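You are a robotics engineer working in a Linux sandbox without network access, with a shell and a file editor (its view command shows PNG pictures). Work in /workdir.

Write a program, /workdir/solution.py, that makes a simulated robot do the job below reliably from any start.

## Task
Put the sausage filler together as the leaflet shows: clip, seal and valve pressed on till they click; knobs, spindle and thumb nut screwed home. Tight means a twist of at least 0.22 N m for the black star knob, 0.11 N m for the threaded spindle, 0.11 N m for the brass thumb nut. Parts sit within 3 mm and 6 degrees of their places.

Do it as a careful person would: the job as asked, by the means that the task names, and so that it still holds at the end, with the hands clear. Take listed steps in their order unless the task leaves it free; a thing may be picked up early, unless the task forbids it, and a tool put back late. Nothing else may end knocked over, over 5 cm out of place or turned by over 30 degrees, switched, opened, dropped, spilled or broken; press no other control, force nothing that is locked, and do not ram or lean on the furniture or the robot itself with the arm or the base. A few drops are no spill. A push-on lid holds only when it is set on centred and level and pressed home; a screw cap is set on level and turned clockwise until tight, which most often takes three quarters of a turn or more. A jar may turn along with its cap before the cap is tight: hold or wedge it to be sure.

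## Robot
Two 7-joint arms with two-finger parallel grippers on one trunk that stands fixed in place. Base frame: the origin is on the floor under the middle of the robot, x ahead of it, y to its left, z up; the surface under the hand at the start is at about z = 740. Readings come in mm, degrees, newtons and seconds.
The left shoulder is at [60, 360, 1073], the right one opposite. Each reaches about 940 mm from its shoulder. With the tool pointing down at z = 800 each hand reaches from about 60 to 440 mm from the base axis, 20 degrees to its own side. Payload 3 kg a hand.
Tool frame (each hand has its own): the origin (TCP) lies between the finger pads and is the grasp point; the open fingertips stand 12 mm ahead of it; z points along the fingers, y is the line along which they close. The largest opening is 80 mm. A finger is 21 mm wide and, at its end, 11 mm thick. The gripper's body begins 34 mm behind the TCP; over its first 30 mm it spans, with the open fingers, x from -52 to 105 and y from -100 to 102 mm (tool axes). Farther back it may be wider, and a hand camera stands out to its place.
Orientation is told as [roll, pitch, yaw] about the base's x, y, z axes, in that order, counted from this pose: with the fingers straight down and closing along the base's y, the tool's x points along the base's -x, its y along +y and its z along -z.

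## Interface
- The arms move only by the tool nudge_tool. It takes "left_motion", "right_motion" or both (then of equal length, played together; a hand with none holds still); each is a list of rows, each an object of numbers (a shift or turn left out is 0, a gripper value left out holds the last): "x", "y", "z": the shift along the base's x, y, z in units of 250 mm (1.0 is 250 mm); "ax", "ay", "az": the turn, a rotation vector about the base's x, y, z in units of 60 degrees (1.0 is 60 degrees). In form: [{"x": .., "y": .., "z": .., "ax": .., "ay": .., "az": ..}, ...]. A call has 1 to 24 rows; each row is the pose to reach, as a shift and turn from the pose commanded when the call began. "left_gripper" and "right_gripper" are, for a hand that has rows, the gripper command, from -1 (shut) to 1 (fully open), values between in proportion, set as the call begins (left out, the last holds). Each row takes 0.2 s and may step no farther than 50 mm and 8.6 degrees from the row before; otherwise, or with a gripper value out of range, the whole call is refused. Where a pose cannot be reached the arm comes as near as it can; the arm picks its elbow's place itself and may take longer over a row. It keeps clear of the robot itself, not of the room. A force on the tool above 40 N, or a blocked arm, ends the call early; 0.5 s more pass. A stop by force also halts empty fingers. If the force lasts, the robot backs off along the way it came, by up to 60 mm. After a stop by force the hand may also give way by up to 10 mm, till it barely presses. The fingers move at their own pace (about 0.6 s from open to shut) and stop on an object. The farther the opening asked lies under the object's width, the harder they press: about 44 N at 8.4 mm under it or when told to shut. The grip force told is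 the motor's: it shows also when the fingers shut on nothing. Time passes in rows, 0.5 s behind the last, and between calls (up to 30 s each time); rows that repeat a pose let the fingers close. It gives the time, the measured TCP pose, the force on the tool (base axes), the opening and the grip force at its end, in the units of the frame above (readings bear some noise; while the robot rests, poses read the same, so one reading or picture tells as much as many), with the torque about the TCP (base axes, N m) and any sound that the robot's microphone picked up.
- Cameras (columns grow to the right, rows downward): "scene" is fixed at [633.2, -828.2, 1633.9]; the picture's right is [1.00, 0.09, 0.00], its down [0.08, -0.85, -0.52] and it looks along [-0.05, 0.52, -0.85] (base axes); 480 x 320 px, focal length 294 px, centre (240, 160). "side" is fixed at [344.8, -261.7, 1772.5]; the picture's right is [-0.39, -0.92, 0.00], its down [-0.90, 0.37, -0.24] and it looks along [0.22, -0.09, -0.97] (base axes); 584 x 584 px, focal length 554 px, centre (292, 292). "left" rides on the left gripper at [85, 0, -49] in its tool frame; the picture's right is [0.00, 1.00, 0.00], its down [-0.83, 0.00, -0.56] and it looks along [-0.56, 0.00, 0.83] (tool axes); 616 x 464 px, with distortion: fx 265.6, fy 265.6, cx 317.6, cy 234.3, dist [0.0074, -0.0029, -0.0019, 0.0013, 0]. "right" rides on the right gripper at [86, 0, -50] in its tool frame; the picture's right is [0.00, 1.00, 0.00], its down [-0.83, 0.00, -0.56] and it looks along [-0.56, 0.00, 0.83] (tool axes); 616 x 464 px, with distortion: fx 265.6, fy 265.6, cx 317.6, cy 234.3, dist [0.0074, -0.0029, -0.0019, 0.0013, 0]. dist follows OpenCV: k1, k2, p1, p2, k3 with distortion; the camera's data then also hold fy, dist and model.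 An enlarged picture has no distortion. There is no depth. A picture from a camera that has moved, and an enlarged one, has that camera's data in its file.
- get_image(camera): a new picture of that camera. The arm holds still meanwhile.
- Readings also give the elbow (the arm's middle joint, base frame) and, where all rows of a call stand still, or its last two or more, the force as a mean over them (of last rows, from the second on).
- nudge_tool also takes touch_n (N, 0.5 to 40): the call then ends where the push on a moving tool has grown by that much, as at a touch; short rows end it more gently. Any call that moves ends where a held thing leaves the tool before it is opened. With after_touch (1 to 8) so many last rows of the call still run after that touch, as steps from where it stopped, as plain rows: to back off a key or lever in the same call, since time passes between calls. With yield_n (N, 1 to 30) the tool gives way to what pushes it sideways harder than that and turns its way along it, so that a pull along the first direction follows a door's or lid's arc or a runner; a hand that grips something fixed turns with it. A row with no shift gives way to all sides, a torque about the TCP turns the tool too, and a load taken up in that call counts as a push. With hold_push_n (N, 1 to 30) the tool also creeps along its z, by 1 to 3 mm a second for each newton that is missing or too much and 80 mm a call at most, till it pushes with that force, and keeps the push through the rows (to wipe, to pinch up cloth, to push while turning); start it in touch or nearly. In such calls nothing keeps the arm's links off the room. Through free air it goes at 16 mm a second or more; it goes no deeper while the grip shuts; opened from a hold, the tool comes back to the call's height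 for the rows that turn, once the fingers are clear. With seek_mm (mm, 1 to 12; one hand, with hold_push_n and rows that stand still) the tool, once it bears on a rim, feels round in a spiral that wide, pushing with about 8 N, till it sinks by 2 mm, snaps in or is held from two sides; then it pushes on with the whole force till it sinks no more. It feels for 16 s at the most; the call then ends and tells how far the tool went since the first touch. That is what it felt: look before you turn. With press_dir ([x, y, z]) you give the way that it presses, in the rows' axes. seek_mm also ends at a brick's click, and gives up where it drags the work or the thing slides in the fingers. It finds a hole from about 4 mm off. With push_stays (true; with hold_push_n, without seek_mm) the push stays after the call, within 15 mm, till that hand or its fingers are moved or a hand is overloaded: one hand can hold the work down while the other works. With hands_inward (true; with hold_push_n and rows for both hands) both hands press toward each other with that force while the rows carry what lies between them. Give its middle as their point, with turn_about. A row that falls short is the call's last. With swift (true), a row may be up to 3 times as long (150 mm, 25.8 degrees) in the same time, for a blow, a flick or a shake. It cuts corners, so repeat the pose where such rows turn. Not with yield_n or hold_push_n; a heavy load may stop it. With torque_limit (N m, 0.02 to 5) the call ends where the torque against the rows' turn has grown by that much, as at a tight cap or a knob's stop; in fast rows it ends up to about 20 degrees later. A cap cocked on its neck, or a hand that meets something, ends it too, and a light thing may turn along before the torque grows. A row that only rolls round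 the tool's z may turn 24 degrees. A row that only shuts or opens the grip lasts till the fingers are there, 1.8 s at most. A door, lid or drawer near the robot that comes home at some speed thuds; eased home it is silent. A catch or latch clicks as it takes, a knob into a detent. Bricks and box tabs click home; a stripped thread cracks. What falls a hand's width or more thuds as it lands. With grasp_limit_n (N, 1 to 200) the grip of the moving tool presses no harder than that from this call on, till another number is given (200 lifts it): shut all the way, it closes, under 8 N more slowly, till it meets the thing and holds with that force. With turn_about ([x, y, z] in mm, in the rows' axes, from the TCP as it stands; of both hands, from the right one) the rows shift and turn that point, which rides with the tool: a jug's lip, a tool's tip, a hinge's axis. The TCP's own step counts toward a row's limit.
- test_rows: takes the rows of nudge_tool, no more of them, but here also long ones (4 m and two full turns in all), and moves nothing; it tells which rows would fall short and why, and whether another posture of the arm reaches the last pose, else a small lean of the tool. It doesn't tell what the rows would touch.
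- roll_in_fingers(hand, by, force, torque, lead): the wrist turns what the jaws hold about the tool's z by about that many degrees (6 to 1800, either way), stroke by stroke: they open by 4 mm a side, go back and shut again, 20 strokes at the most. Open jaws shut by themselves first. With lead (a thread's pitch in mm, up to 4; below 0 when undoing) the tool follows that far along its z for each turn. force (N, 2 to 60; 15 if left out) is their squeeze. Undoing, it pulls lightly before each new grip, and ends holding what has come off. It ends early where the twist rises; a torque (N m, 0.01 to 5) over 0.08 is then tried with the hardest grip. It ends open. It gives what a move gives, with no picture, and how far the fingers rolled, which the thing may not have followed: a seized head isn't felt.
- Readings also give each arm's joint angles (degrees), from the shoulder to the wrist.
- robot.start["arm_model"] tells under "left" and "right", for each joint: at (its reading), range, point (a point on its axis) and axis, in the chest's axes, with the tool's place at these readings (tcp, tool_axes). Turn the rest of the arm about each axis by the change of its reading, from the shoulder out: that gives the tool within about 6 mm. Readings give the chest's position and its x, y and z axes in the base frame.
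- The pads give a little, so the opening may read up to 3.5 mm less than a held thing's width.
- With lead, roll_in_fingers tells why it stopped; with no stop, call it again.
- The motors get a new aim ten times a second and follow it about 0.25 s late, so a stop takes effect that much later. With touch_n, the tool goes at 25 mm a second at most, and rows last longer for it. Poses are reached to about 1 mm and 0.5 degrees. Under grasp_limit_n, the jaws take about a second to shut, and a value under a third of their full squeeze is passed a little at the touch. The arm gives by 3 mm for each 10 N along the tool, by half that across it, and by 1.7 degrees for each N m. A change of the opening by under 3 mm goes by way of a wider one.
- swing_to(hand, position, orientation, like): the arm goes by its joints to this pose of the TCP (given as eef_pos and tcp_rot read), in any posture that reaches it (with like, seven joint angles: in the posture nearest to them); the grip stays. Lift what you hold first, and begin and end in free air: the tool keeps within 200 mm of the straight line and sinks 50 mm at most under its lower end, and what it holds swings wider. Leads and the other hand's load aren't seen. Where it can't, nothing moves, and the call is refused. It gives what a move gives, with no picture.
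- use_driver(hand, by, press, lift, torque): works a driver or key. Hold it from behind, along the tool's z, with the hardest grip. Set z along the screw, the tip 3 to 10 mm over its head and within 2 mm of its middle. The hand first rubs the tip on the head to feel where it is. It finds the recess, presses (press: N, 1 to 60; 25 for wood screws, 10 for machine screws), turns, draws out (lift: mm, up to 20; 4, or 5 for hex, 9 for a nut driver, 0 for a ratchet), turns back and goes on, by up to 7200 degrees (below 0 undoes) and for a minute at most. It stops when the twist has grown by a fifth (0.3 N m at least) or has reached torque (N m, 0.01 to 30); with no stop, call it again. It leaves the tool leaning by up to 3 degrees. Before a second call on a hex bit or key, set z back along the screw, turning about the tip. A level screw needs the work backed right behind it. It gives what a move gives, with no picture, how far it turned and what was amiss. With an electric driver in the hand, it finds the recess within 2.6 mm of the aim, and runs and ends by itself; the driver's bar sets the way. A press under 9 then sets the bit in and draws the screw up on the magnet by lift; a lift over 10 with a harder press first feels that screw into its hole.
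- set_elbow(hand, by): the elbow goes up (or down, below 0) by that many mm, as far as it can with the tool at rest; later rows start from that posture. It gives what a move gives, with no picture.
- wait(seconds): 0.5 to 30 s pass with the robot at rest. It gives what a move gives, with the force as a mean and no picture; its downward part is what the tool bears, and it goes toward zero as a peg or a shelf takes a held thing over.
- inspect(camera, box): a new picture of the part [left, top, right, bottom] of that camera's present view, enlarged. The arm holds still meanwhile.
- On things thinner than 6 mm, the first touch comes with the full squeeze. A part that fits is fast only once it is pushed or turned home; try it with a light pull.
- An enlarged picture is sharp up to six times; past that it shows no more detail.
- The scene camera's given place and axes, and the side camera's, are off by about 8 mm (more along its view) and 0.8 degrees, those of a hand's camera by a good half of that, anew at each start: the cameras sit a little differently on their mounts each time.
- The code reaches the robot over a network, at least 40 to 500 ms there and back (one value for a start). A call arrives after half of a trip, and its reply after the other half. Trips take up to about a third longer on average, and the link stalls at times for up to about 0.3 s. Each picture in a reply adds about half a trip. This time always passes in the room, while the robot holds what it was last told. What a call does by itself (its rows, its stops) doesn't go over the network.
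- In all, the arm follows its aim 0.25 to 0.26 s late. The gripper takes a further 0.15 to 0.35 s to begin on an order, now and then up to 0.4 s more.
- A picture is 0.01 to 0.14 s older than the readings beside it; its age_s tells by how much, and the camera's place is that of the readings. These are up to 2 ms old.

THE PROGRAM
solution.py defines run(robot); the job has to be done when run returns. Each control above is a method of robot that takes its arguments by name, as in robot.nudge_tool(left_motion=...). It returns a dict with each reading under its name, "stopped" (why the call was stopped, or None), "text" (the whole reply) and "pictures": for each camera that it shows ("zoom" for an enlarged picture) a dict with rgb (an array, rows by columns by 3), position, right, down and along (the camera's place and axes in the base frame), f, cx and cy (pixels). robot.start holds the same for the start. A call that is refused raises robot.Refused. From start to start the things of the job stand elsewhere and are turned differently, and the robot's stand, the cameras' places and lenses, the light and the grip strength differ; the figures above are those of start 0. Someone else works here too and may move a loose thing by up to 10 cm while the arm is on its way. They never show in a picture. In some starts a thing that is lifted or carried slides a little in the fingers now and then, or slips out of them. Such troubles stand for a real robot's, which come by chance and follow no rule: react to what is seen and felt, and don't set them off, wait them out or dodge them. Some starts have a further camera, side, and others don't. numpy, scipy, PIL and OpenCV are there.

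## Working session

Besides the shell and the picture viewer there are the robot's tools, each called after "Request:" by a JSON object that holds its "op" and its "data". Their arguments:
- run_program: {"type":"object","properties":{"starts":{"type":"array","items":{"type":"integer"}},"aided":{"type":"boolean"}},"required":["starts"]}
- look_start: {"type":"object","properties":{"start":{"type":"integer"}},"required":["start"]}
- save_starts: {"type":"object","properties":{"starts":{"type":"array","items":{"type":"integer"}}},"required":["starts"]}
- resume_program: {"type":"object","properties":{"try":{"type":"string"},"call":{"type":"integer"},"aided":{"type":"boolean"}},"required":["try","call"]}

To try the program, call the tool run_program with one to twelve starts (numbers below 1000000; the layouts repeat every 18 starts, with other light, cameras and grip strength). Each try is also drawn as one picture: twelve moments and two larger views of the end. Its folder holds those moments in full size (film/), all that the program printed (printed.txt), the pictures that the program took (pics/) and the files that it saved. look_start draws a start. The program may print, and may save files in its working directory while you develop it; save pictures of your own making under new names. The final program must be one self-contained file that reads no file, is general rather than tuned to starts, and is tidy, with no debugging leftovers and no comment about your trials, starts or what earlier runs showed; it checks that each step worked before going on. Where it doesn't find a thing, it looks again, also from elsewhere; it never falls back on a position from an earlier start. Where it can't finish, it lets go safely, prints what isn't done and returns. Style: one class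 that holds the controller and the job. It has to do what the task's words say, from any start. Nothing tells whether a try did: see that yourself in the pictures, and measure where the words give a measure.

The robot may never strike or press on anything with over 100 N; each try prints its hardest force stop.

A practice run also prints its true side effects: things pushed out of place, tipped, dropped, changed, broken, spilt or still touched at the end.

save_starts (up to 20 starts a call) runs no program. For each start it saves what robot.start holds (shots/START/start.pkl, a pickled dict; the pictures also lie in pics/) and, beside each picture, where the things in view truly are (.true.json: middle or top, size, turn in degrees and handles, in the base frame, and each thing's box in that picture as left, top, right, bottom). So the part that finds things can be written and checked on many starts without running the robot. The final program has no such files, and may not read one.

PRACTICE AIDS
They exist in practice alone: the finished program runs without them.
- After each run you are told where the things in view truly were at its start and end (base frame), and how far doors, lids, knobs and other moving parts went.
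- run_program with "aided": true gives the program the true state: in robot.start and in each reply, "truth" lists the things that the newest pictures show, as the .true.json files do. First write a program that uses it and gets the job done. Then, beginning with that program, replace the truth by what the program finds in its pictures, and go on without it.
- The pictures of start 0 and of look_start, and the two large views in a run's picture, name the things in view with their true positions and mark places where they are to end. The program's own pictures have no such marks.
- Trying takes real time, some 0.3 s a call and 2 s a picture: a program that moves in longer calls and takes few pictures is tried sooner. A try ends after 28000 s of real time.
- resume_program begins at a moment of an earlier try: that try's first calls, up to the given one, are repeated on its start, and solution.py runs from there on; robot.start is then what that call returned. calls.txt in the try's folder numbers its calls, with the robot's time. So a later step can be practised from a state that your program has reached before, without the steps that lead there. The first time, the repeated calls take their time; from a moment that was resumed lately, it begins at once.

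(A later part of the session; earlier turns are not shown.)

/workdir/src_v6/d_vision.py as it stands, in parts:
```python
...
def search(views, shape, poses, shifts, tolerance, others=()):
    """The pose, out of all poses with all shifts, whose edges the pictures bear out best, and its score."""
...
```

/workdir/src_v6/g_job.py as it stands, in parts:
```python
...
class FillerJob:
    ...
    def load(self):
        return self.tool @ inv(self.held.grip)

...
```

```bash
cd /workdir && cat src/h_plans.py
```

```text
    # ---------------------------------------------------------------------------------------- planning

    def pick_cost(self, name, T, grip, points):
        """How awkward it is to take a part at T by this grip, or to leave it there.  Late tries need less room."""
        tool = T @ grip.pose
        margins = np.array([3, 4]) - np.clip(self.tries - 2, 0, 3)
        cost = burden(self.arm, (tool, hover(T, grip, 45)), hand_boxes(grip.opening), points, self.table, margins)
        if np.isinf(cost) or distances(grip.pose, HAND, PARTS[name].shape.cloud).min() < 3:
            return np.inf
        return cost + lean_of(tool) / 12 + grip.handicap

    def grips_on(self, name):
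        return turning_grips(name, self.at[name], self.table) if self.fallen(name) else PARTS[name].grips

    def picks(self, name, points):
        """The grips by which a part can be taken where it lies, with their costs, the best first."""
        costs = [(self.pick_cost(name, self.at[name], grip, points), grip) for grip in self.grips_on(name)]
        return sorted((pair for pair in costs if np.isfinite(pair[0])), key=lambda pair: pair[0])

    def best_turn(self, name, grip, release, points, known):
        """The turn at which a part is best seated with the tool at that pose on it, and how awkward that is."""
        spec, costs = PARTS[name], {}
        margins = np.array([spec.margin, 3]) - 1.8 * bool(self.held)
        seat = self.at[spec.parent] @ spec.seat
        turns = range(0, 360, 90 if name == "crank" else spec.repeat or 15)
        if name == "nozzle":
            turns = [bearing(inv(seat)[:3, :3] @ UP) - bearing(-grip[:3, 2])]
        for turn in turns:
            tools = [seat @ spin(turn) @ shift(z=depth) @ grip for depth in (spec.stop, spec.entry + 6)]
            key = np.round(tools[0], 1).tobytes()
            if key not in known:
                known[key] = burden(self.arm, tools, hand_boxes(release), points, self.table, margins)
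                known[key] += lean_of(tools[0]) / 6 - twist(self.arm, tools[0]) / 150 if spec.thread else 0
            costs[turn] = known[key] + (angle_between(tools[0], self.tool) / 200 if self.held else 0)
            if name == "crank":
                costs[turn] += abs(wrap(yaw_of(inv(self.at["base"]) @ seat) + turn)) // 45 * 6
            if name == "barrel":
                costs[turn] += grip[1, 3] / 20
        return min(costs.items(), key=lambda pair: pair[1])

    def seatings(self, name):
        """The grips by which a part can be seated, each with its cost and the part's best turn."""
        points, known, found = self.points([name]), {}, []
        for grip in PARTS[name].grips:
            if grip.seats and not (PARTS[name].upright and lean_of(grip.pose) > 4):
                turn, cost = self.best_turn(name, grip.pose, grip.release, points, known)
                found += [(cost, grip, turn)] * int(np.isfinite(cost))
        return found

    def free_spots(self, radius, near, skip=(), taker="right"):
        """Places on the table with room for a thing of that radius, the handiest for this hand and the next first."""
        free = self.top.astype(np.uint8)
        free[cells_of(np.vstack([self.points(skip), self.reserved]))] = 0
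        room = cv2.distanceTransform(cv2.morphologyEx(free, cv2.MORPH_OPEN, disc(8)), cv2.DIST_L2, 5) * CELL
        spots = lattice(XS[::10], YS[::10], [self.table])
        spare = room[cells_of(spots)] - radius
        away = np.array([norm((spots - arm.shoulder)[:, :2], axis=1) for arm in (self.arm, self.arms[taker])])
        costs = 70 / spare.clip(1) + norm(spots - near, axis=1) / 200 + ((abs(away - 540) / 200) ** 4).mean(0)
        usable = (spare > 18) & (away > 330).all(0) & (away < 770).all(0)
        return [spots[k] for k in np.argsort(costs) if usable[k]]

    def ways_up(self, name, picks):
        """Costs, grips and poses by which one hand can leave a fallen part upright, the best first."""
        ways = [(cost + tilt_of(T) / 3, grip, T) for cost, grip in picks[:60]
                for T in tipping(PARTS[name].shape, grip.pose, yaw_of(self.at[name] @ grip.pose @ DOWN))]
        return sorted(ways, key=lambda way: way[0])

    def handovers(self, name, takes):
        """Ways to pass a fallen part on: a cost, the left's grip, one of those for the right, and where they meet."""
        left, right, points, found = self.arms["left"], self.arms["right"], self.points([name]), []
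        place = (*(left.shoulder + right.shoulder)[:2] / 2 + (400, 0), self.table + 310)
        gives = self.grips_on(name)
        for give in gives[::len(gives) // 50 | 1]:
            opposed = sorted(takes, key=lambda take: take.pose[:3, 2] @ give.pose[:3, 2] + lean_of(take.pose) / 40)
            rooms = [(room_between(give, take), take) for take in opposed[:24:len(takes) // 50 + 1]]
            for room, take in sorted(rooms, key=lambda pair: -min(pair[0], 6))[:4]:
                for T in meetings(give, take, place) if room > 0 else ():
                    cost = sum(burden(arm, [tool], hand_boxes(80), points, self.table, (15, 15))
                               + abs(twist(arm, tool)) / 60 + max(0, lean_of(tool) - 90) / 5
                               for arm, tool in ((left, T @ give.pose), (right, T @ take.pose)))
                    found += [(cost + 12 / (room + 2), give, take, T)] * int(np.isfinite(cost))
        return sorted(found, key=lambda way: way[0])

    def plan_aside(self, name, wanted):
        """Grips and free places for a loose part, where it can be taken by one of the wanted grips.

        A fallen part is left upright if the hand can do that, or else where it can be stood up or passed on.
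        """
        shape, points, taker = PARTS[name].shape, self.points([name]), "right"
        later, picks, options = np.vstack([points, self.reserved]), self.picks(name, points), []
        rest = self.at[name] if self.fallen(name) else PARTS[name].rest
        ways = [(cost, grip, rested(shape, spin(yaw_of(self.at[name] @ inv(rest))) @ rest)) for cost, grip in picks[:8]]
        if self.fallen(name):
            leaning = [(0, grip) for grip in self.grips_on(name)[::-1]]
            if upright := self.ways_up(name, picks):
                ways, wanted = upright[:16], []
            elif upright := self.ways_up(name, leaning):
                wanted = [way[1] for way in upright]
            else:
                taker, wanted = "left", [way[1] for way in self.handovers(name, wanted)[:36:3]]
        if not ways:
            return []
        radius = norm(apply(ways[0][2], shape.cloud)[:, :2], axis=1).max()
        spots = self.free_spots(radius, self.cloud(name).mean(0), [name], taker)
        for rank, spot in enumerate(spots[:90:3]):
            for angle in range(-180, 180, 30):
                place = shift(*spot) @ spin(angle)
                with self.acting(taker):
                    again = [self.pick_cost(name, place @ ways[0][2], grip, later) for grip in wanted[:12]]
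                again = min(again, default=0) + rank / 4 + abs(angle) / 180
                options += [(cost + again + self.pick_cost(name, place @ T, grip, points), grip, place @ T)
                            for cost, grip, T in ways if np.isfinite(again)]
            if rank >= 2 and any(np.isfinite(cost) for cost, _, _ in options):
                break
        return [(grip, T) for cost, grip, T in sorted(options, key=lambda entry: entry[0])[:8] if np.isfinite(cost)]

    def slides(self, name, way, points):
        """The lengths by which a part has room to slide that way, each with how awkward it then is to take."""
        cloud, found = self.cloud(name), []
        obstacles = KDTree(points[points[:, 2] > cloud[:, 2].min() + 3] - 4 * UP)
        for length in (45, 80, 120):
            room = [obstacles.query(cloud + distance * way)[0].min() for distance in span(0, length, 10)]
            if min(room) > min(8, room[0] - 2) and self.top[cells_of(cloud + (length + 60) * way)].all():
                T = shift(*length * way + (self.table - cloud[:, 2].min()) * UP) @ self.at[name]
                costs = [self.pick_cost(name, T, grip, points) for grip in self.grips_on(name)[:24]]
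                found.append((length, min([*costs, 60 - min(room[-1], 100) / 5]) + length / 30))
        return found

    def shoves(self, name):
        """Strokes by which the shut fingers can push a part to where it is easier to take, the best first.

        Each is given as a cost, the tool's first and last pose, and the part's shift.
        """
        cloud, points, boxes, found = self.cloud(name), self.points([name]), hand_boxes(0), []
        floors, backs = [max(cloud[:, 2].min(), self.table)], span(0, 130, 2.5)
        if plate_distance(self.at["base"], cloud).min() < 15:
            floors.append(self.table + 20)
        for heading in ALL_ROUND:
            way = apply(spin(heading), (1, 0, 0))
            slides = self.slides(name, way, points)
            for turn, lean, floor in lattice(range(0, 360, 45), range(-60, 61, 15), floors) if slides else ():
                tool = tool_pose(cloud.mean(0), heading + turn, lean)
                tool = raised(tool, 3 - headroom(tool, floor)[0])
                least = distances(tool, boxes, cloud + backs[:, None, None] * way).min(0)
                back = backs[least.min(1) < 5].max(initial=0) + 2.5
                if least.min() > -3 or least[:, len(FINGERS):][backs >= back - 7].min() < 3:
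                    continue
                for length, later in slides:
                    tools = [shift(*(distance - back) * way) @ tool for distance in (0, length / 2, length + 7)]
                    cost = burden(self.arm, [*tools, raised(tools[0], 45)], boxes, points, floor, (2, 4))
                    if np.isinf(cost):
                        break
                    found.append((cost + later + (abs(lean) + back) / 12, tools[0], tools[2], shift(*length * way)))
        return sorted(found, key=lambda stroke: stroke[0])

    def filler_cloud(self, base, before=None):
        """Points of the filler with its base at that pose, as it is going to be before that step."""
        at = {"base": base}
        for name in STEPS[:STEPS.index(before) if before else None]:
            at[name] = at[PARTS[name].parent] @ PARTS[name].seat
        return np.vstack([apply(T, PARTS[name].shape.cloud) for name, T in at.items()])

    def hemmed_in(self, base):
        """The parts that could not be taken when their turn comes, with the filler built at that pose."""
        block = [self.cloud(name) for name in self.family("block")]
        fixed = np.vstack([self.strangers, block[0]])
        found = set()
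        for name in self.loose() + self.family("block")[1:]:
            if gap(self.at[name], base) < 260:
                others = block[1:] if name not in self.holder else []
                points = np.vstack([fixed, self.filler_cloud(base, name), *others])
                if not any(np.isfinite(self.pick_cost(name, self.at[name], grip, points))
                           for grip in self.grips_on(name)) and self.picks(name, fixed):
                    found.add(name)
        return found

    def nozzle_room(self, base):
        """What is in the way of the nozzle and the clip with the base at that pose."""
        nozzle = base @ PARTS["barrel"].seat @ PARTS["nozzle"].seat
        tools = [base @ tool_pose((0, -FLANGE - reach, 45), 90) for reach in (35, 66)]
        tools.append(base @ tool_pose((0, -FLANGE, 70), 90, -25))
        if np.isinf(max(strain(self.arm, tool) for tool in tools)):
            return {"out of reach"}
        tube = apply(nozzle, lattice([0], [0], span(0, 115, 10)))
        clouds = {name: self.cloud(name) for name in self.at if name not in self.family("base") + ["barrel", "nozzle"]}
        return {name for name, points in {**clouds, "strangers": self.strangers}.items() if len(points) and (
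            min(min(clearance(self.arm, tool, hand_boxes(40), points)) for tool in tools) < 10
            or norm((points[:, None] - tube) * (1, 1, 0.8), axis=2).min() < 27)}

    def post_grip(self, path, side, points):
        """A grip on a post that can be kept while the base goes along the path."""
        options = []
        for grip in PARTS["base"].grips:
            tools = [B @ shift(side * POST) @ grip.pose for B in (path[0], path[len(path) // 2], path[-1])]
            if abs(twist(self.arm, tools[2]) - twist(self.arm, tools[0])) < 170:
                cost = sum(burden(self.arm, [T], hand_boxes(grip.opening), points, self.table, (4, 6)) for T in tools)
                options.append((cost + lean_of(grip.pose) / 3, grip))
        cost, grip = min(options, key=lambda pair: pair[0])
        return Record(**{**vars(grip), "pose": shift(side * POST) @ grip.pose}) if np.isfinite(cost) else None

    def plan_base(self, stations, loose):
        """The cheapest way to walk the base to where the filler can be built, not by its former stations.

        Gives the pivots, those of the loose parts that are in the way, and the points that must stay free.
        """
        filler = self.family("base")
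        clouds = {name: self.cloud(name) for name in self.at if name not in filler}
        clouds["strangers"] = self.strangers
        fixed = self.points([*loose, *filler])
        plate = lattice(span(-110, 110, 20), span(-60, 72, 20), [0])
        ahead = lattice(span(-45, 45, 15), span(-195, -60, 15), [0])
        queue, visited, order = [(0, 0, "reached", self.at["base"], [], set())], set(), itertools.count(1)
        while queue and next(order) < 100000:
            cost, _, stage, base, pivots, blockers = heapq.heappop(queue)
            if stage == "checked":
                swept = [apply(B, plate) for _, path in pivots for B in path]
                return pivots, blockers, np.vstack([self.filler_cloud(base), apply(base, ahead), *swept])
            if stage == "roomy":
                if all(self.post_grip(path, side, fixed) is not None for side, path in pivots):
                    more = self.hemmed_in(base) - blockers
                    if more <= loose:
                        heapq.heappush(queue, (cost + len(more), next(order), "checked", base, pivots, blockers | more))
                continue
            heading = bearing(base[:3, 3] - self.arm.shoulder) - yaw_of(base)
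            work = max(strain(self.arm, base @ tool_pose(point, heading))
                       for point in ((POST, 0, 225), (-POST, 0, 225), (0, 0, 310)))
            if np.isfinite(work) and (more := self.nozzle_room(base) - blockers) <= loose:
                heapq.heappush(queue, (cost + len(more) + work / 3, next(order), "roomy",
                                       base, pivots, blockers | more))
            for side, angle in lattice(SIDES, (-90, -70, -50, -32, -16, 16, 32, 50, 70, 90)):
                path = pivoting(base, side, angle, 10)
                key = tuple(np.round([*path[-1][:2, 3] / 14, yaw_of(path[-1]) / 9]))
                posts = [apply(B, (side * POST, 0, 0)) for B in (path[0], path[-1])]
                if key in visited or len(pivots) > 4 or norm((posts - self.arm.shoulder)[:, :2], axis=1).max() > 860:
                    continue
                if any(gap(path[-1], B) < 12 and angle_between(path[-1], B) < 6 for B in stations):
                    continue
                hit = {name for name, points in clouds.items() if in_sweep(path, points)}
                if hit <= loose and self.top[cells_of(apply(path[-1], plate * 1.15))].all():
                    visited.add(key)
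                    heapq.heappush(queue, (cost + 1 + abs(angle) / 250 + len(hit - blockers), next(order), "reached",
                                           path[-1], pivots + [(side, path)], blockers | hit))
        raise RuntimeError("there is no place to build the filler")
```

```bash
cd /workdir && grep -n "" runs/045_start1033/log.txt | sed -n 105,224p | sed -E 's/\[ +/[/g; s/ +/ /g; s/hand out of reach, approached as far as the arm can//' | cut -c1-170 | awk '{k=$0; sub(/^[0-9]+:\[[0-9]+ [0-9]+s\] /,"",k); if (substr(k,1,14)!=p) print; p=substr(k,1,14)}'; head -c 1500 runs/045_start1033/calls.txt; cat dev.py | head -80
```

```text
105:[338 648s] [648.1 -238. 876.3] w 10.3 F [0. 0.3 -0.7] {'touch_n': 6} stopped in row 9 TOUCH
106:[339 651s] [650.3 -236.7 874.5] w 10.3 F [0.4 -0.2 0.1] {'touch_n': 9} heard: snap | stopped in row 11 TOUCH
107:[339 651s] push True clicked [-0.4 0.4 2.1]
108:[343 662s] ===== bridge real 1406s
109:[344 662s] pick bridge right w32.5 twist -117 lean 0
110:[348 670s] #51 measure bridge [492.4 -372.2 740. ] q0.78 err [0.4 -0.2 0. ] yaw 0.3 tilt 0.0/0 
111:[354 679s] !!!!! TROUBLE the bridge slipped out of the fingers
112:[355 680s] [491.9 -372. 791.2] w 0.1 F [1. -0.6 0.5] {'touch_n': 15} stopped in row 3 (right hand): the held thing left the tool
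113:[355 680s] SEARCH bridge
114:[373 711s] #52 examine bridge [492.1 -371.4 740. ] q0.36 err [-0.9 -0.4 -0. ] yaw 0.1 tilt 0.0/0 [492.7 -370.9 745.8] True
115:[373 711s] ===== bridge real 1541s
116:[374 711s] pick bridge right w32.5 twist -116 lean 0
117:[379 751s] #53 measure bridge [492.1 -371.9 740. ] q0.79 err [-0.9 -0.9 -0. ] yaw -0.2 tilt 0.0/0 
118:[387 760s] #54 load1 bridge [492.4 -370.9 771.7] q0.88 err [0.4 1. 0.7] yaw -0.0 tilt 0.4/0 slid [0.5 0. -0.1] [-0. 0.3 -0.1]
119:[389 768s] [647.1 -241.5 943.3] w 0.0 F [-0.1 0. -0.1] {} stopped in row 20 (right hand): the held thing left the tool
120:[389 768s] !!!!! TROUBLE the bridge slipped out of the fingers
121:[394 774s] #55 filler base [668.2 -225.6 740. ] q0.77 err [-1.3 -0.5 -0. ] yaw 0.3 tilt 0.0/0 moved [-0.3 -0.4] -0.6
122:[399 785s] #56 side base [668.2 -225.6 740. ] q0.67 err [-1.3 -0.5 -0. ] yaw 0.3 tilt 0.0/0 cam [390.3 42.9 997.6] [-1.9 1.2 0.7]
123:[399 785s] #57 review bridge [668.5 -225.1 874. ] q0.31 err [119.5 33.9 100. ] yaw -3.6 tilt 0.0/157 off None
124:[401 796s] SEARCH bridge
125:[416 827s] #58 examine bridge [647. -242.1 929.2] q0.20 err [98. 16.9 155.2] yaw -3.6 tilt 0.2/157 [677.5 -314.9] False
126:[426 874s] #59 examine bridge [548.1 -261.7 787.7] q0.50 err [-0.1 -0. 0.2] yaw 0.3 tilt 156.8/157 [542.4 -255. ] True
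127:[426 874s] ===== bridge real 1860s
128:[427 874s] pick nut right w24.1 twist -38 lean 0
129:[431 912s] #60 measure nut [393.9 -308.5 740. ] q0.94 err [-0.1 0.5 0. ] yaw 0.0 tilt 0.0/0 
130:[439 921s] #61 load1 nut [394.6 -308.1 772.1] q1.00 err [0.7 -0.1 1.1] yaw 0.0 tilt 0.2/0 slid [-0.7 0. 0. ] [0. 0. 0.]
131:[439 921s] set down [475. -425. 740.]
132:[442 924s] #62 load1 nut [475. -424.9 764.5] q0.99 err [0.1 0.1 0.5] yaw 0.0 tilt 0.2/0 slid [-0.1 -0. 0. ] [0. 0.3 0. ]
133:[444 927s] [475.5 -427.1 762.4] w 23.2 F [-0.1 -0.6 0.8] {'touch_n': 5} stopped in row 6 TOUCH
134:[447 930s] #63 measure nut [475.3 -425.6 740. ] q0.91 err [-0.7 0.4 -0. ] yaw 0.0 tilt 0.0/0 
135:[448 930s] pick nut right w24.1 twist -21 lean 0
136:[452 963s] !!!!! TROUBLE not in sight where it was: knob 1
137:[453 966s] SEARCH knob 1
138:[463 981s] knob? [580.9 -422.4] False [0.68, 0.67]
139:[467 987s] knob? [342.3 -225.7] False [0.2, 0.2]
140:[479 1008s] #64 examine knob 1 [588.9 -408.9 757.2] q0.51 err [-0.2 -0.4 0.2] yaw -11.6 tilt 90.0/90 [562.5 -418.8] True
141:[479 1008s] ===== bridge real 2126s
142:[479 1008s] SHOVE bridge right [548.1 -261.7 787.7]
143:[490 1057s] SEARCH bridge
144:[508 1089s] #65 examine bridge [535.1 -155.8 754. ] q0.35 err [-0.9 0.2 -0. ] yaw -31.0 tilt 180.0/180 [535.7 -156.4 745.8] True
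145:[508 1089s] shoved True [535.1 -155.8 754. ] 180.0
146:[508 1089s] SHOVE bridge right [535.1 -155.8 754. ]
147:[517 1132s] [542.7 -121.7 759.3] w 0.0 F [-0.4 0.8 -0.4] {'touch_n': 6} stopped in row 5 TOUCH
148:[519 1136s] SEARCH bridge
149:[538 1171s] #66 examine bridge [535.6 -157.7 754. ] q0.31 [535.5 -157.3 745.8] True
150:[538 1171s] shoved True [535.6 -157.7 754. ] 180.0
151:[538 1171s] SHOVE bridge right [535.6 -157.7 754. ]
152:[546 1214s] [543.4 -126.6 759.1] w 0.1 F [-0.1 0.8 0.6] {'touch_n': 6} stopped in row 5 TOUCH
153:[548 1218s] SEARCH bridge
154:[567 1254s] #67 examine bridge [535.3 -162.8 754. ] q0.35 err [0.3 0.2 0. ] yaw 61.0 tilt 180.0/180 [535. -162.8 745.8] True
155:[567 1254s] shoved True [535.3 -162.8 754. ] 180.0
156:[567 1254s] SHOVE bridge right [535.3 -162.8 754. ]
157:[575 1299s] [531.9 -166.7 757.9] w 0.0 F [-0.2 0.9 0. ] {'touch_n': 6} stopped in row 16 TOUCH
158:[577 1303s] SEARCH bridge
159:[596 1338s] #68 examine bridge [518.1 -200.8 754. ] q0.37 [517.8 -200.9 745.8] True
160:[596 1338s] shoved True [518.1 -200.8 754. ] 179.99999914622634
161:[601 1378s] pick bridge left w20 twist -59 lean 12
162:[603 1384s] [459.2 -121.4 1134.3] w 79.9 F [0. 0.1 -0.6] {'left_gripper': 1.0} left : row 1 (row 1: the arm would meet the other arm; short by 28.0 mm and 0.0 degrees
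163:[604 1385s] [459.7 -122.2 1133.1] w 79.9 F [0.6 0.2 0.6] {} left : row 1 (row 1: the arm would meet the other arm; short by 12.0 mm and 0.0 degrees)
164:[606 1388s] [479. -147.2 1133.2] w 79.9 F [0.1 -0.3 -1.3] {'left_gripper': 1.0} left : row 8 (row 8: the arm would meet the other arm; short by 8.0 mm and 10.0 degree
166:[609 1389s] [478.9 -148.4 1133.6] w 79.9 F [0. 0.4 0.4] {'left_gripper': 1.0} left : row 1 (row 1: the arm would meet the other arm; short by 3.0 mm and 6.0 degrees)
167:[610 1390s] [479.1 -148.4 1133.8] w 79.9 F [0.5 -0.9 1. ] {} left : row 1 (row 1: the arm would meet the other arm; short by 12.0 mm and 7.0 degrees)
174:[618 1397s] [483.5 -155.9 1082.9] w 79.9 F [-0.3 1.4 -0.7] {} left : row 7 (row 7: the arm would meet the other arm; short by 10.0 mm and 8.0 degrees)
175:[620 1399s] [489.6 -164.5 1081.4] w 79.9 F [-0.3 -1. 0.5] {'left_gripper': 1.0} left : row 8 (row 8: the arm would meet the other arm; short by 2.0 mm and 9.0 degrees
181:[626 1406s] [507.9 -188.4 1017.9] w 79.9 F [-0.2 0.8 0.7] {} left : row 11 (row 11: the arm would meet the other arm; short by 6.0 mm and 7.0 degrees)
182:[627 1406s] calibrated [83.3 -12.4 -50.5] table 740.0 0.69 
183:[628 1412s] [496. -201.6 1018. ] w 40.1 F [-0.3 0.2 -0.8] {'left_gripper': 0.0} left : row 12 (row 12: the arm would meet the other arm; short by 1.0 mm and 4.0 degre
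184:[629 1414s] [491. -203.2 1016.9] w 40.1 F [-0.7 1.3 0.5] {'left_gripper': 0.0} left : row 3 (row 3: the arm would meet the other arm; short by 1.0 mm and 7.0 degrees)
185:[631 1415s] [490.9 -203.2 1017.3] w 40.1 F [0.9 0.1 1.1] {} left : row 1 (row 1: the arm would meet the other arm; short by 14.0 mm and 7.0 degrees)
186:[632 1415s] #69 measure bridge [517. -204.2 754. ] q0.62 
187:[633 1417s] [490.8 -203.2 1017.3] w 40.1 F [0.2 0. 0.1] {'touch_n': 8} left : row 1 (row 1: the arm would meet the other arm; short by 8.0 mm and 4.0 degrees)
216:[662 1440s] [490.9 -203.2 1017.3] w 40.1 F [1.1 0.3 -0.6] {} left : row 1 (row 1: the arm would meet the other arm; short by 8.0 mm and 4.0 degrees)
217:[662 1440s] !!!!! TROUBLE the arm falls short
218:[663 1440s] [491.5 -202.1 1018.6] w 40.1 F [-0.6 -0.2 -0.1] {'touch_n': 15} left : row 1 (row 1: the arm would meet the other arm; short by 4.0 mm and 0.0 degrees)
219:[663 1440s] ===== bridge real 3483s
220:[664 1441s] [491.5 -202.1 1018.5] w 40.1 F [-0.2 -0.3 0. ] {} left : row 1 (row 1: the arm would meet the other arm; short by 18.0 mm and 0.0 degrees)
221:[670 1475s] pick bridge left w20 twist -59 lean 12
222:[672 1482s] [451.1 -151.3 1133.8] w 40.2 F [-0.1 0.3 -0.4] {'left_gripper': 0.0} left : row 2 (row 2: the arm would meet the other arm; short by 36.0 mm and 7.0 degre
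223:[674 1483s] [450.7 -152.2 1131.2] w 40.2 F [0.6 0.5 -0.2] {} left : row 1 (row 1: the arm would meet the other arm; short by 13.0 mm and 1.0 degrees)
224:[675 1483s] #70 measure bridge [516.6 -203.5 754. ] q0.60 
1 1.7 s nudge_tool
2 6.9 s nudge_tool
3 8.6 s nudge_tool
4 12.4 s nudge_tool
5 12.5 s inspect
6 14.3 s nudge_tool
7 14.3 s inspect
8 16.9 s nudge_tool
9 17.0 s inspect
10 18.8 s nudge_tool
11 18.8 s inspect
12 21.6 s nudge_tool
13 21.6 s inspect
14 35.1 s nudge_tool
15 37.2 s nudge_tool
16 37.3 s inspect
17 40.1 s nudge_tool
18 40.2 s inspect
19 43.8 s nudge_tool
20 44.6 s nudge_tool
21 44.6 s inspect
22 45.4 s nudge_tool
23 48.4 s nudge_tool
24 48.4 s inspect
25 50.2 s nudge_tool
26 50.2 s inspect
27 85.6 s nudge_tool
28 86.4 s nudge_tool
29 89.2 s nudge_tool
30 89.2 s inspect
31 92.2 s nudge_tool
32 94.1 s nudge_tool
33 95.9 s nudge_tool
34 95.9 s inspect
35 104.3 s test_rows
36 105.7 s nudge_tool
37 108.2 s nudge_tool
38 108.3 s inspect
39 110.9 s nudge_tool
40 111.0 s inspect
41 113.2 s nudge_tool
42 114.0 s nudge_tool
43 114.8 s nudge_tool
44 116.5 s nudge_tool
45 118.4 s nudge_tool
46 119.9 s nudge_tool
47 120.0 s inspect
48 121.2 s nudge_tool
49 124.4 s nudge_tool
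50 125.6 s nudge_tool
51 125.6 s inspect
52 127.2 s nudge_tool
53 129.2 s nudge_tool
54 130.5 s nudge_tool
55 132.1 s nudge_tool
56 132.2 s inspect
57 134.6 s nudge_tool
58 139.3 s nudge_tool
59 141.2 s nudge_tool
60 141.2 s inspect
61 141.3 s inspect
62 144.5 s test_rows
63 145.5 s nudge_tool
64 148.2 s nudge_tool
65 148.3 s inspect
66 150.0 s nudge_tool
67 150.1 s inspect
68 152.3 s nudge_tool
69 153.0 s nudge_tool
70 153.8 s nudge_tool
71 155.5 s nudge_tool
72 156.9 s nudge_tool
73 158.5 s nudge_tool
74 15import pickle,time,os,re,traceback
import job
from job import *
from data import KEY,OFF,draw
np.set_printoptions(precision=1,suppress=True,linewidth=200)
STD=('stops so far','time','left_','right_','chest','left joints','right joints')
def short(t):
    t=' | '.join(l for l in t.split('\n') if not l.startswith(STD))
    t=re.sub(r'\(\w+ hand\): the force on the tool changed by as much as was asked[^|]*','TOUCH',t)
    return re.sub(r'; the commanded pose[^|]*','',t)
class Dev(FillerJob):
    def __init__(s,robot,state=None):
        s.n=0; s.k=0; s.truth=[]; s.t0=time.time()
        if state:
            s.tries=1; s.__dict__.update(pickle.load(open(state,'rb'))); s.robot=robot
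        else: FillerJob.__init__(s,robot)
    def say(s,*a): print(f'[{s.n} {s.now["time"]:.0f}s]',*a,flush=True,file=open('log.txt','a'))
    def dump(s,tag):
        d={k:v for k,v in s.__dict__.items() if k not in('robot','view')}; d['now']={k:v for k,v in s.now.items() if k!='pictures'}
        pickle.dump(d,open(f'state_{s.n}_{tag.replace(" ","")}.pkl','wb'))
    def call(s,control,**a):
        s.n+=1
        r=FillerJob.call(s,control,**a)
        if control=='inspect':
            s.truth=r.get('truth') or []
            s.__dict__.setdefault('alltruth',{}).update({(t['name'],round(t['centre'][1]/40) if 'star' in t['name'] else 0):t for t in s.truth})
        elif short(r['text']) and not (control=='test_rows' and 'fall short' not in r['text']):
            s.say('   ',control.replace('nudge_tool',''),s.reading[:3,3],'w',s.width,'F',s.force,{k:v for k,v in a.items() if 'motion' not in k and k!='press_dir'},short(r['text'])[:230])
        return r
    def track(s,aim,doubt):
        print(s.n,s.arm.hand,*np.round(np.r_[(s.reading-aim)[:3,3],gap(aim,s.tool),angle_between(aim,s.tool),np.trace(doubt),np.trace(s.arm.doubt)],2),int(bool(s.now['stopped'])),file=open('track.txt','a'))
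        FillerJob.track(s,aim,doubt)
    def look(s,*a):
        s.view=FillerJob.look(s,*a); s.view.n=s.n
        print(s.n,s.arm.hand,*np.round(s.view.pose[:3].ravel(),5),file=open('views.txt','a')); return s.view
    def error(s,name,T,truth=None):
        k=name.split()[0]; c=apply(T,-np.array(OFF[k]))
        ts=[t for t in (s.truth if truth is None else truth) if KEY.get(t['name'])==k]
        if not ts: return ''
        t=min(ts,key=lambda t:norm(c-t['centre'])); rep=PARTS[name].repeat
        yaw=bearing(-T[:3,2]) if k=='nozzle' else yaw_of(T)
        rep=360 if k=='nozzle' else rep
        return f"err {c-t['centre']} yaw {(yaw-t['yaw']+rep/2)%rep-rep/2 if rep else 0:.1f} tilt {tilt_of(T):.1f}/{t['tilt']}"
    def note(s,tag,name,T,views,bodies=None,more=''):
        s.k+=1; s.say(f'  #{s.k}',tag,name,T[:3,3],f'q{LAST[0]:.2f}',s.error(name,T),more)
        others=s.bodies(s.at) if s.held and s.held.name==name else s.occluders([name] if bodies is None else s.family('base'))
        im=np.hstack([cv2.resize(draw(v,bodies or [(PARTS[name].shape,T)],others),(616,464)) for v in views])
        cv2.imwrite(f'o{s.k:03d}_{tag}_{name.replace(" ","")}.jpg',im[...,::-1])
    def measure(s,name,*a,**k):
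        try: FillerJob.measure(s,name,*a,**k)
        finally: s.note('study' if k.get('closely') else 'measure',name,s.at[name],[s.view])
    def check_load(s,views,*a):
        g=s.held.grip; r=FillerJob.check_load(s,views,*a); d=inv(s.held.grip)@g
        s.note('load'+str(len(views)),s.held.name,s.load,views,more=f'slid {d[:3,3]} {turn_of(d)}'); return r
    def check_filler(s,views,*a):
        b=s.at['base']
        try: FillerJob.check_filler(s,views,*a)
        finally: s.note('filler','base',s.at['base'],views[-1:],s.bodies(s.family('base')),f"moved {(s.at['base']-b)[:2,3]} {yaw_of(s.at['base']@inv(b)):.1f}")
    def observe(s,name,T):
        v=FillerJob.observe(s,name,T)
        if v: s.note('side','base',s.at['base'],v[1:],s.bodies(s.family('base')),f"cam {v[0].pose[:3,3]} {(v[0].pose-s.arms['left'].tool@s.arms['left'].mount)[:3,3]}")
        else: s.say('  NO SIDE VIEW',s.watching,LAST[0])
        return v
    def check_posts(s):
        b=s.at['base']; FillerJob.check_posts(s); s.note('posts','base',s.at['base'],[s.view],s.bodies(['base']),f"moved {(s.at['base']-b)[:2,3]} {yaw_of(s.at['base']@inv(b)):.1f}")
    def inspect_seat(s,name,**k):
        r=None
        try: r=FillerJob.inspect_seat(s,name,**k); return r
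        finally: s.note('review',name,s.at[name],REFIT[0],more=f'off {r and round(r,1)}')
    def push_home(s):
        r=FillerJob.push_home(s); s.say('  push',r,'clicked'*s.clicked,(inv(s.seat_of(s.held.name))@s.load)[:3,3]); return r
    def start_thread(s):
        r=FillerJob.start_thread(s); s.say('  pull',r); return r
    def true_knob(s,g):
        r=FillerJob.true_knob(s,g); s.say('knob?',g[:2,3],r is not None,LAST[:2]); return r
    def calibrate(s,name):
        FillerJob.calibrate(s,name); s.say('calibrated',s.arm.mount[:3,3],'table',round(s.table,1),LAST[0],s.error(name,s.at[name]))
    def survey(s):
        FillerJob.survey(s)
        for n in s.at: s.say('   ',n,s.at[n][:3,3],s.error(n,s.at[n],list(s.alltruth.values())))
```

View /workdir/runs/045_start1033/film.png

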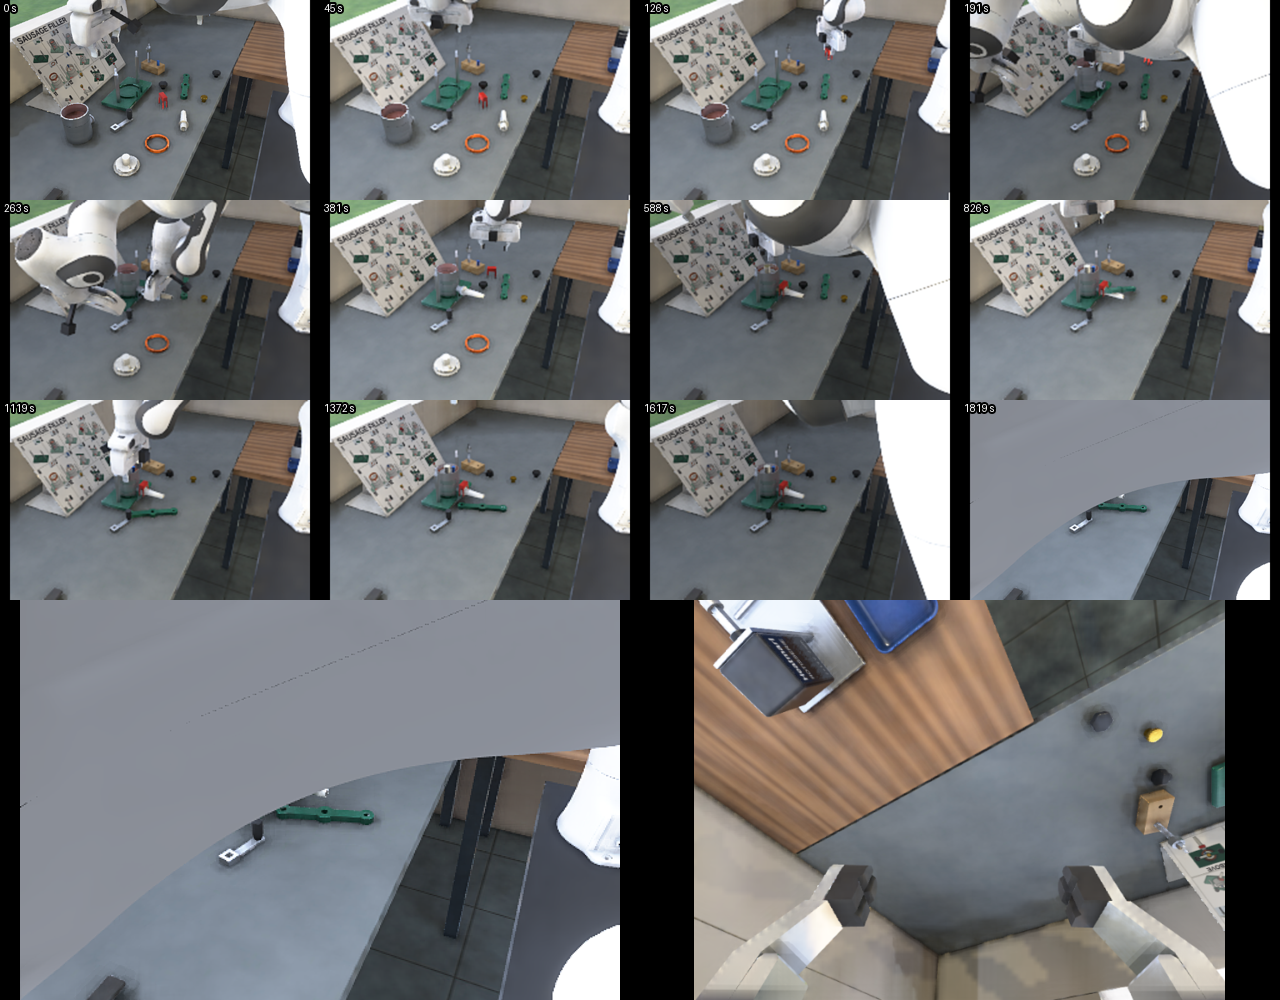

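```bash
cd /workdir && cat > q1.py <<'E'
import pickle,glob,re,sys
import numpy as np
from dev import *
fs=sorted(glob.glob(f'runs/{sys.argv[1]}/state_*.pkl'),key=lambda f:int(re.search(r'state_(\d+)',f)[1]))
for f in fs:
    d=pickle.load(open(f,'rb')); n=d['now']
    print(f.split('/')[-1][6:-4].ljust(12),'L',np.round(n['left_joint angles']).astype(int),np.round(n['left_elbow']).astype(int),'R',np.round(n['right_joint angles']).astype(int),np.round(n['right_elbow']).astype(int),np.round(n['right_eef_pos']).astype(int))
E
python q1.py 045_start1033; python - <<'E'
import pickle
d=pickle.load(open('/workdir/shots/0/start.pkl','rb'))
for h in ('left','right'):
    print(h, d['arm_model'][h])
E
```

```text
34_survey    L [ -8 -44 -42 138 -28  79  -5] [-120  390 1342] R [-24  -4   0 162  -1  23   1] [ 114 -384 1392] [ 398 -508  864]
34_barrel    L [ -8 -44 -42 138 -28  79  -5] [-120  390 1342] R [-24  -4   0 162  -1  23   1] [ 114 -384 1392] [ 398 -508  864]
107_nozzle   L [ -7 -44 -42 138 -28  79  -4] [-122  394 1343] R [ -2  17  16 120  -7  44  12] [ 231 -344 1351] [ 623 -224  924]
148_clip     L [ -6 -44 -44 137 -30  80  -3] [-123  400 1341] R [ 29  18 -12 136   6  19  13] [ 223 -291 1350] [ 571 -224  845]
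169_trouble  L [ -6 -44 -44 138 -30  80  -3] [-123  400 1341] R [ 21   7 -18 140 -66  25 -71] [ 174 -344 1380] [ 584 -341  918]
189_clip     L [ -6 -44 -44 138 -29  79  -3] [-122  398 1341] R [  12   17  -22  132   12   32 -122] [ 232 -355 1351] [ 580 -459  864]
221_piston   L [ -6 -45 -44 138 -30  79  -3] [-124  398 1336] R [  28   19  -19  137  -38    0 -129] [ 230 -300 1349] [ 604 -223  869]
269_seal     L [ -6 -45 -43 138 -30  80  -3] [-124  397 1339] R [ 28  16 -17 114   6  51 -24] [ 219 -305 1352] [ 648 -239  966]
308_valve    L [ -6 -45 -44 137 -30  80  -3] [-124  398 1337] R [ 23  24 -11 110   6  46 -49] [ 251 -294 1330] [ 668 -224  917]
343_bridge   L [ -4 -46 -45 138 -31  80  -2] [-133  402 1330] R [ 25  28 -12  98  -4  72 -28] [ 269 -282 1313] [ 648 -237  933]
354_trouble  L [ -4 -46 -45 138 -31  80  -2] [-133  402 1330] R [ 18  19 -16 148  19  15  58] [ 237 -328 1347] [ 493 -373  788]
373_bridge   L [ -4 -46 -45 138 -31  80  -2] [-130  405 1334] R [  93   -9 -104  145  -16   34 -106] [ 145 -425 1384] [ 514 -436  900]
389_trouble  L [ -4 -46 -45 138 -31  80  -2] [-130  404 1336] R [ 39  20 -29 115  13  48 -68] [ 217 -280 1348] [ 647 -242  943]
426_bridge   L [ -4 -45 -44 137 -30  80  -2] [-124  404 1339] R [  56    8  -50  125    8   50 -146] [ 167 -311 1380] [ 601 -294  985]
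452_trouble  L [ -4 -45 -44 137 -30  80  -3] [-124  404 1339] R [ 26 -10 -36 151  -9  38 -17] [  88 -401 1397] [ 475 -426  936]
479_bridge   L [ -5 -45 -44 137 -30  80  -3] [-124  404 1339] R [  13   20  -20  130   13   32 -170] [ 243 -348 1341] [ 592 -432  849]
662_trouble  L [  9  77  96  71 -78 104  26] [ 350  232 1152] R [  38   70 -126  135   50   99  -76] [ 323 -242 1226] [ 251 -700 1132]
663_bridge   L [  9  77  96  71 -78 104  26] [ 348  231 1152] R [  38   70 -126  135   50   99  -76] [ 323 -242 1226] [ 251 -700 1132]
705_trouble  L [  9  25  58  89 -32  80 -76] [ 218  265 1341] R [  37   70 -126  134   50   99  -76] [ 327 -247 1225] [ 251 -699 1134]
706_bridge   L [  9  25  58  89 -32  80 -76] [ 218  265 1341] R [  37   70 -126  134   50   99  -76] [ 327 -247 1225] [ 251 -699 1134]
747_trouble  L [  9  27  60  87 -35  82 -76] [ 228  261 1333] R [  37   70 -126  134   50   99  -76] [ 325 -241 1226] [ 251 -699 1134]
748_bridge   L [  9  27  60  87 -35  82 -76] [ 228  261 1333] R [  37   70 -126  134   50   99  -76] [ 325 -241 1226] [ 251 -699 1133]
789_trouble  L [  7  28  63  87 -37  82 -76] [ 232  263 1333] R [  37   70 -126  134   50   99  -76] [ 325 -241 1226] [ 250 -699 1133]
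790_bridge   L [  7  28  63  87 -37  82 -76] [ 232  263 1333] R [  37   70 -126  134   50   99  -76] [ 325 -241 1226] [ 250 -699 1133]
831_trouble  L [  8  30  64  85 -38  84 -76] [ 238  263 1330] R [  37   70 -126  134   50   99  -76] [ 322 -244 1228] [ 251 -701 1133]
832_bridge   L [  8  30  64  85 -38  84 -76] [ 238  263 1330] R [  37   70 -126  134   50   99  -76] [ 322 -244 1228] [ 251 -701 1133]
872_trouble  L [  5  30  66  87 -39  84 -75] [ 242  266 1328] R [  37   70 -126  134   50   99  -76] [ 323 -242 1226] [ 249 -700 1133]
873_bridge   L [  5  30  66  87 -39  84 -75] [ 242  266 1328] R [  37   70 -126  134   50   99  -76] [ 323 -242 1226] [ 249 -700 1133]
914_trouble  L [  6  33  67  85 -41  85 -75] [ 250  264 1321] R [  37   70 -126  134   50   99  -76] [ 321 -244 1228] [ 250 -700 1133]Traceback (most recent call last):
  File "<stdin>", line 4, in <module>
KeyError: 'arm_model'
```

```bash
cd /workdir && cat > q2.py <<'E'
import pickle,glob,re,sys
import numpy as np
from dev import *
import collections
for run in sorted(glob.glob('runs/04[3-5]_*')):
    out=collections.Counter()
    for f in glob.glob(run+'/state_*.pkl'):
        n=pickle.load(open(f,'rb'))['now']
        for h in ('left','right'):
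            if n[h+'_eef_pos'][2]>1120 and abs(n[h+'_eef_pos'][1])>650: out[h[0],tuple(np.round(np.array(n[h+'_joint angles'][:3])/15).astype(int)*15)]+=1
    print(run[5:],' '.join(f'{h}{list(map(int,j))}' for (h,j),c in out.items()).replace(', ',','))
E
python q2.py; grep -c "out of reach" runs/04[3-5]_*/log.txt | grep -v ":0"; sed -n 1,60p runs/045_start1025/log.txt | sed -E 's/\[ +/[/g; s/ +/ /g' | cut -c1-220
```

```text
043_start20 l[-30,-30,-30]
043_start22 l[-30,-30,-15]
044_start20 l[75,45,-150] l[-30,-30,-30] l[-30,-30,-15] l[75,30,-150]
044_start22 l[-45,-30,-15] l[-30,-30,-15]
044_start24 l[-15,-45,-30] l[-30,-30,-30] l[-15,-45,-45]
044_start39 l[-15,-45,-45] l[-15,-45,-30]
045_start1022 l[30,-75,-60] l[15,-75,-60] l[0,-45,-45] l[15,-60,-60]
045_start1023 l[-15,-45,-45] l[0,-45,-45]
045_start1024 l[-15,-30,-30] l[-30,-30,-30] l[-15,-45,-30]
045_start1025 l[0,-45,-45] l[15,-60,-60]
045_start1026 l[-30,-30,-30] l[15,-75,-60] l[0,-45,-45]
045_start1027 l[-15,-45,-45] l[0,-45,-45] l[0,-60,-45]
045_start1028 l[-15,-45,-45] l[-15,-30,-30] l[-15,-45,-30] l[0,-45,-45]
045_start1029 l[-15,-30,-30] l[-15,-45,-30] l[-30,-30,-30]
045_start1030 l[-15,-45,-45] l[-15,-45,-30]
045_start1031 l[-15,-45,-45] l[0,-45,-45]
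045_start1032 l[-15,-45,-45]
045_start1033 l[0,-45,-45] r[30,75,-120] r[45,75,-120] l[-15,-45,-45]
runs/045_start1022/log.txt:4
runs/045_start1025/log.txt:3
runs/045_start1026/log.txt:3
runs/045_start1033/log.txt:247
[26 56s] calibrated [86.6 3.4 -54.3] table 740.0 0.9 err [-0.4 0.4 -0. ] yaw -0.1 tilt 0.0/0
[30 96s] knob? [519.9 -443.4] True [0.8, 0.99]
[34 102s] knob? [645.5 -612. ] True [0.83, 0.99]
[34 102s] base [726.6 -248.3 740. ] err [-0.4 0.4 -0. ] yaw -0.1 tilt 0.0/0
[34 102s] block [623.9 -465.4 740. ] err [0.9 -0.4 0. ] yaw 0.6 tilt 0.0/0
[34 102s] valve [594. -467.8 766. ] err [1. -0.8 0. ] yaw 0.0 tilt 0.0/0
[34 102s] spindle [645.8 -463.7 744. ] err [0.8 -0.7 -0.2] yaw 0.6 tilt 0.0/0
[34 102s] barrel [727. 71.3 740. ] err [-0.8 -0.2 0. ] yaw -0.2 tilt 0.0/0
[34 102s] piston [578.5 131.4 740. ] err [0.5 0.4 -0. ] yaw 3.3 tilt 0.0/0
[34 102s] seal [573.6 -36.9 740. ] err [-0.4 -0.9 0.5] yaw 0.0 tilt 0.0/0
[34 102s] bridge [593.6 -288.9 740. ] err [-0.4 -0.9 0. ] yaw 0.6 tilt 0.0/0
[34 102s] nozzle [449.8 -47.6 756.7] err [-0.6 -2.1 -0.7] yaw 0.6 tilt 96.8/97
[34 102s] crank [507.5 -227.5 740. ] err [0.1 -1.4 0.5] yaw 0.7 tilt 0.0/0
[34 102s] clip [443.3 -361. 740. ] err [0.3 -1. 0. ] yaw 1.3 tilt 0.0/0
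[34 102s] nut [678.9 -93.1 740. ] err [0.9 -0.1 0. ] yaw 0.0 tilt 0.0/0
[34 102s] knob 1 [519.6 -441.6 740. ] err [0.6 0.4 0. ] yaw 0.8 tilt 0.0/0
[34 102s] knob 2 [644.6 -611.3 740. ] err [-0.4 -0.3 0. ] yaw -0.4 tilt 0.0/0
[34 102s] ===== barrel real 365s
[35 102s] pick bridge right w26 twist 20 lean 0
[40 119s] #1 measure bridge [594. -288.8 740. ] q0.79 err [-0. -0.8 -0. ] yaw 0.7 tilt 0.0/0 
[46 128s] #2 load1 bridge [597. -285.6 777.3] q0.80 err [-7.2 0.9 5.2] yaw 5.7 tilt 4.4/0 slid [-2.8 -0.3 -0. ] [-0. -4.4 0.7]
[46 128s] set down [550. -750. 740.]
[50 139s] #3 load1 bridge [549.5 -752. 765.7] q0.67 err [-4.5 1.9 7.7] yaw 5.2 tilt 0.2/6 slid [-0.3 0. -0. ] [-0.1 -0.1 0.5]
[52 144s] [546.2 -826.9 754.7] w 27.1 F [0.5 -0.2 0.6] {'touch_n': 5} stopped in row 8 TOUCH
[55 148s] #4 measure bridge [550. -750. 740.] q0.67 err [-8. 1. 0.] yaw 7.6 tilt 0.0/0 
[55 148s] !!!!! TROUBLE the bridge is not where it was
[56 150s] SEARCH bridge
[74 185s] #5 examine bridge [557.5 -750.8 740. ] q0.25 err [-0.5 0.2 0. ] yaw 0.5 tilt 0.0/0 [557.9 -751. 745.8] True
[74 185s] ===== barrel real 584s
[80 224s] #6 study barrel [726.8 71.2 740. ] q0.89 err [-1. -0.3 0. ] yaw -0.2 tilt 0.0/0 
[81 224s] pick barrel right w3.6 twist 37 lean 0
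[86 234s] #7 measure barrel [727.8 71.3 740. ] q0.91 err [0.1 -0.1 0. ] yaw -0.2 tilt 0.0/0 
[90 242s] [694. 55. 856.7] w 6.1 F [-0.8 0.3 -0.8] {} stopped in row 5 (right hand): the force on the tool passed its limit at 40 N (the readings are from after the stop)
[90 242s] !!!!! TROUBLE the hand met something
[91 244s] ===== barrel real 652s
[99 255s] #8 filler base [727.3 -248.1 740. ] q0.86 err [0.3 0.5 0. ] yaw -0.3 tilt 0.0/0 moved [0.8 0.1] -0.2
[104 270s] #9 side base [727.3 -248.1 740. ] q0.83 err [0.3 0.5 0. ] yaw -0.3 tilt 0.0/0 cam [803.6 138.8 938.6] [-0.7 4.7 0.5]
[104 270s] #10 load2 barrel [726.4 -248.2 789.2] q0.29 err [0.7 -306.6 49.2] yaw -50.1 tilt 0.0/0 slid [0. 0. 0.] [0. 0. 0.]
[109 294s] push True [0.2 -0.2 -4.7]
[113 298s] #11 filler base [727.7 -248.4 740. ] q0.88 err [0.7 0.3 0. ] yaw -0.1 tilt 0.0/0 moved [0.4 -0.2] 0.1
[115 298s] #12 side base [727.7 -248.4 740. ] q0.77 err [0.7 0.3 0. ] yaw -0.1 tilt 0.0/0 cam [803.7 137.5 935.5] [-0.3 1.7 -1.3]
[115 298s] #13 review barrel [727.7 -248.4 760. ] q0.26 err [2. -306.8 20. ] yaw -50.1 tilt 0.0/0 off None
[115 298s] !!!!! TROUBLE the barrel is not to be seen in its place
[122 317s] #14 filler base [727.4 -249.5 740. ] q0.90 err [0.4 -0.9 0. ] yaw -0.3 tilt 0.0/0 moved [-0.3 -1.2] -0.2
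[127 330s] #15 side base [727.4 -249.5 740. ] q0.83 err [0.4 -0.9 0. ] yaw -0.3 tilt 0.0/0 cam [608. 115.4 924.2] [0.3 -1.2 -0.7]
[127 330s] #16 review barrel [727.4 -249.5 760. ] q0.20 err [1.7 -308. 20. ] yaw -50.3 tilt 0.0/0 off None
[129 341s] SEARCH barrel
[147 370s] #17 examine barrel [725.8 68.9 740. ] q0.26 err [-0.1 -0.5 0. ] yaw -0.5 tilt 0.0/0 [720.6 67.3 788. ] True
[147 370s] ===== barrel real 926s
[152 407s] #18 study barrel [726.1 69.4 740. ] q0.89 err [0.3 -0.1 0. ] yaw 0.2 tilt 0.0/0 
[153 407s] pick barrel right w3.6 twist 37 lean 0
[158 418s] #19 measure barrel [726.1 68.2 740. ] q0.89 err [0.4 -1.3 0. ] yaw 0.2 tilt 0.0/0 
[164 427s] !!!!! TROUBLE the barrel slipped out of the fingers
[165 428s] [690.7 50.4 864.5] w 0.1 F [0.4 -0.6 -0.1] {'touch_n': 15} stopped in row 1 (right hand): the held thing left the tool
[165 428s] SEARCH barrel
[183 462s] #20 examine barrel [724.7 65.7 740. ] q0.27 err [-0.1 0.3 0. ] yaw 0.7 tilt 0.0/0 [720.1 63.7 788. ] True
[183 462s] ===== barrel real 1151s
[188 500s] #21 study barrel [724.8 64.5 740. ] q0.86 err [-0.1 -0.8 0. ] yaw 0.3 tilt 0.0/0 
[189 500s] pick barrel right w3.6 twist 36 lean 0
[194 510s] #22 measure barrel [725.8 67.1 740. ] q0.91 err [0.9 1.8 0. ] yaw 0.3 tilt 0.0/0 
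```

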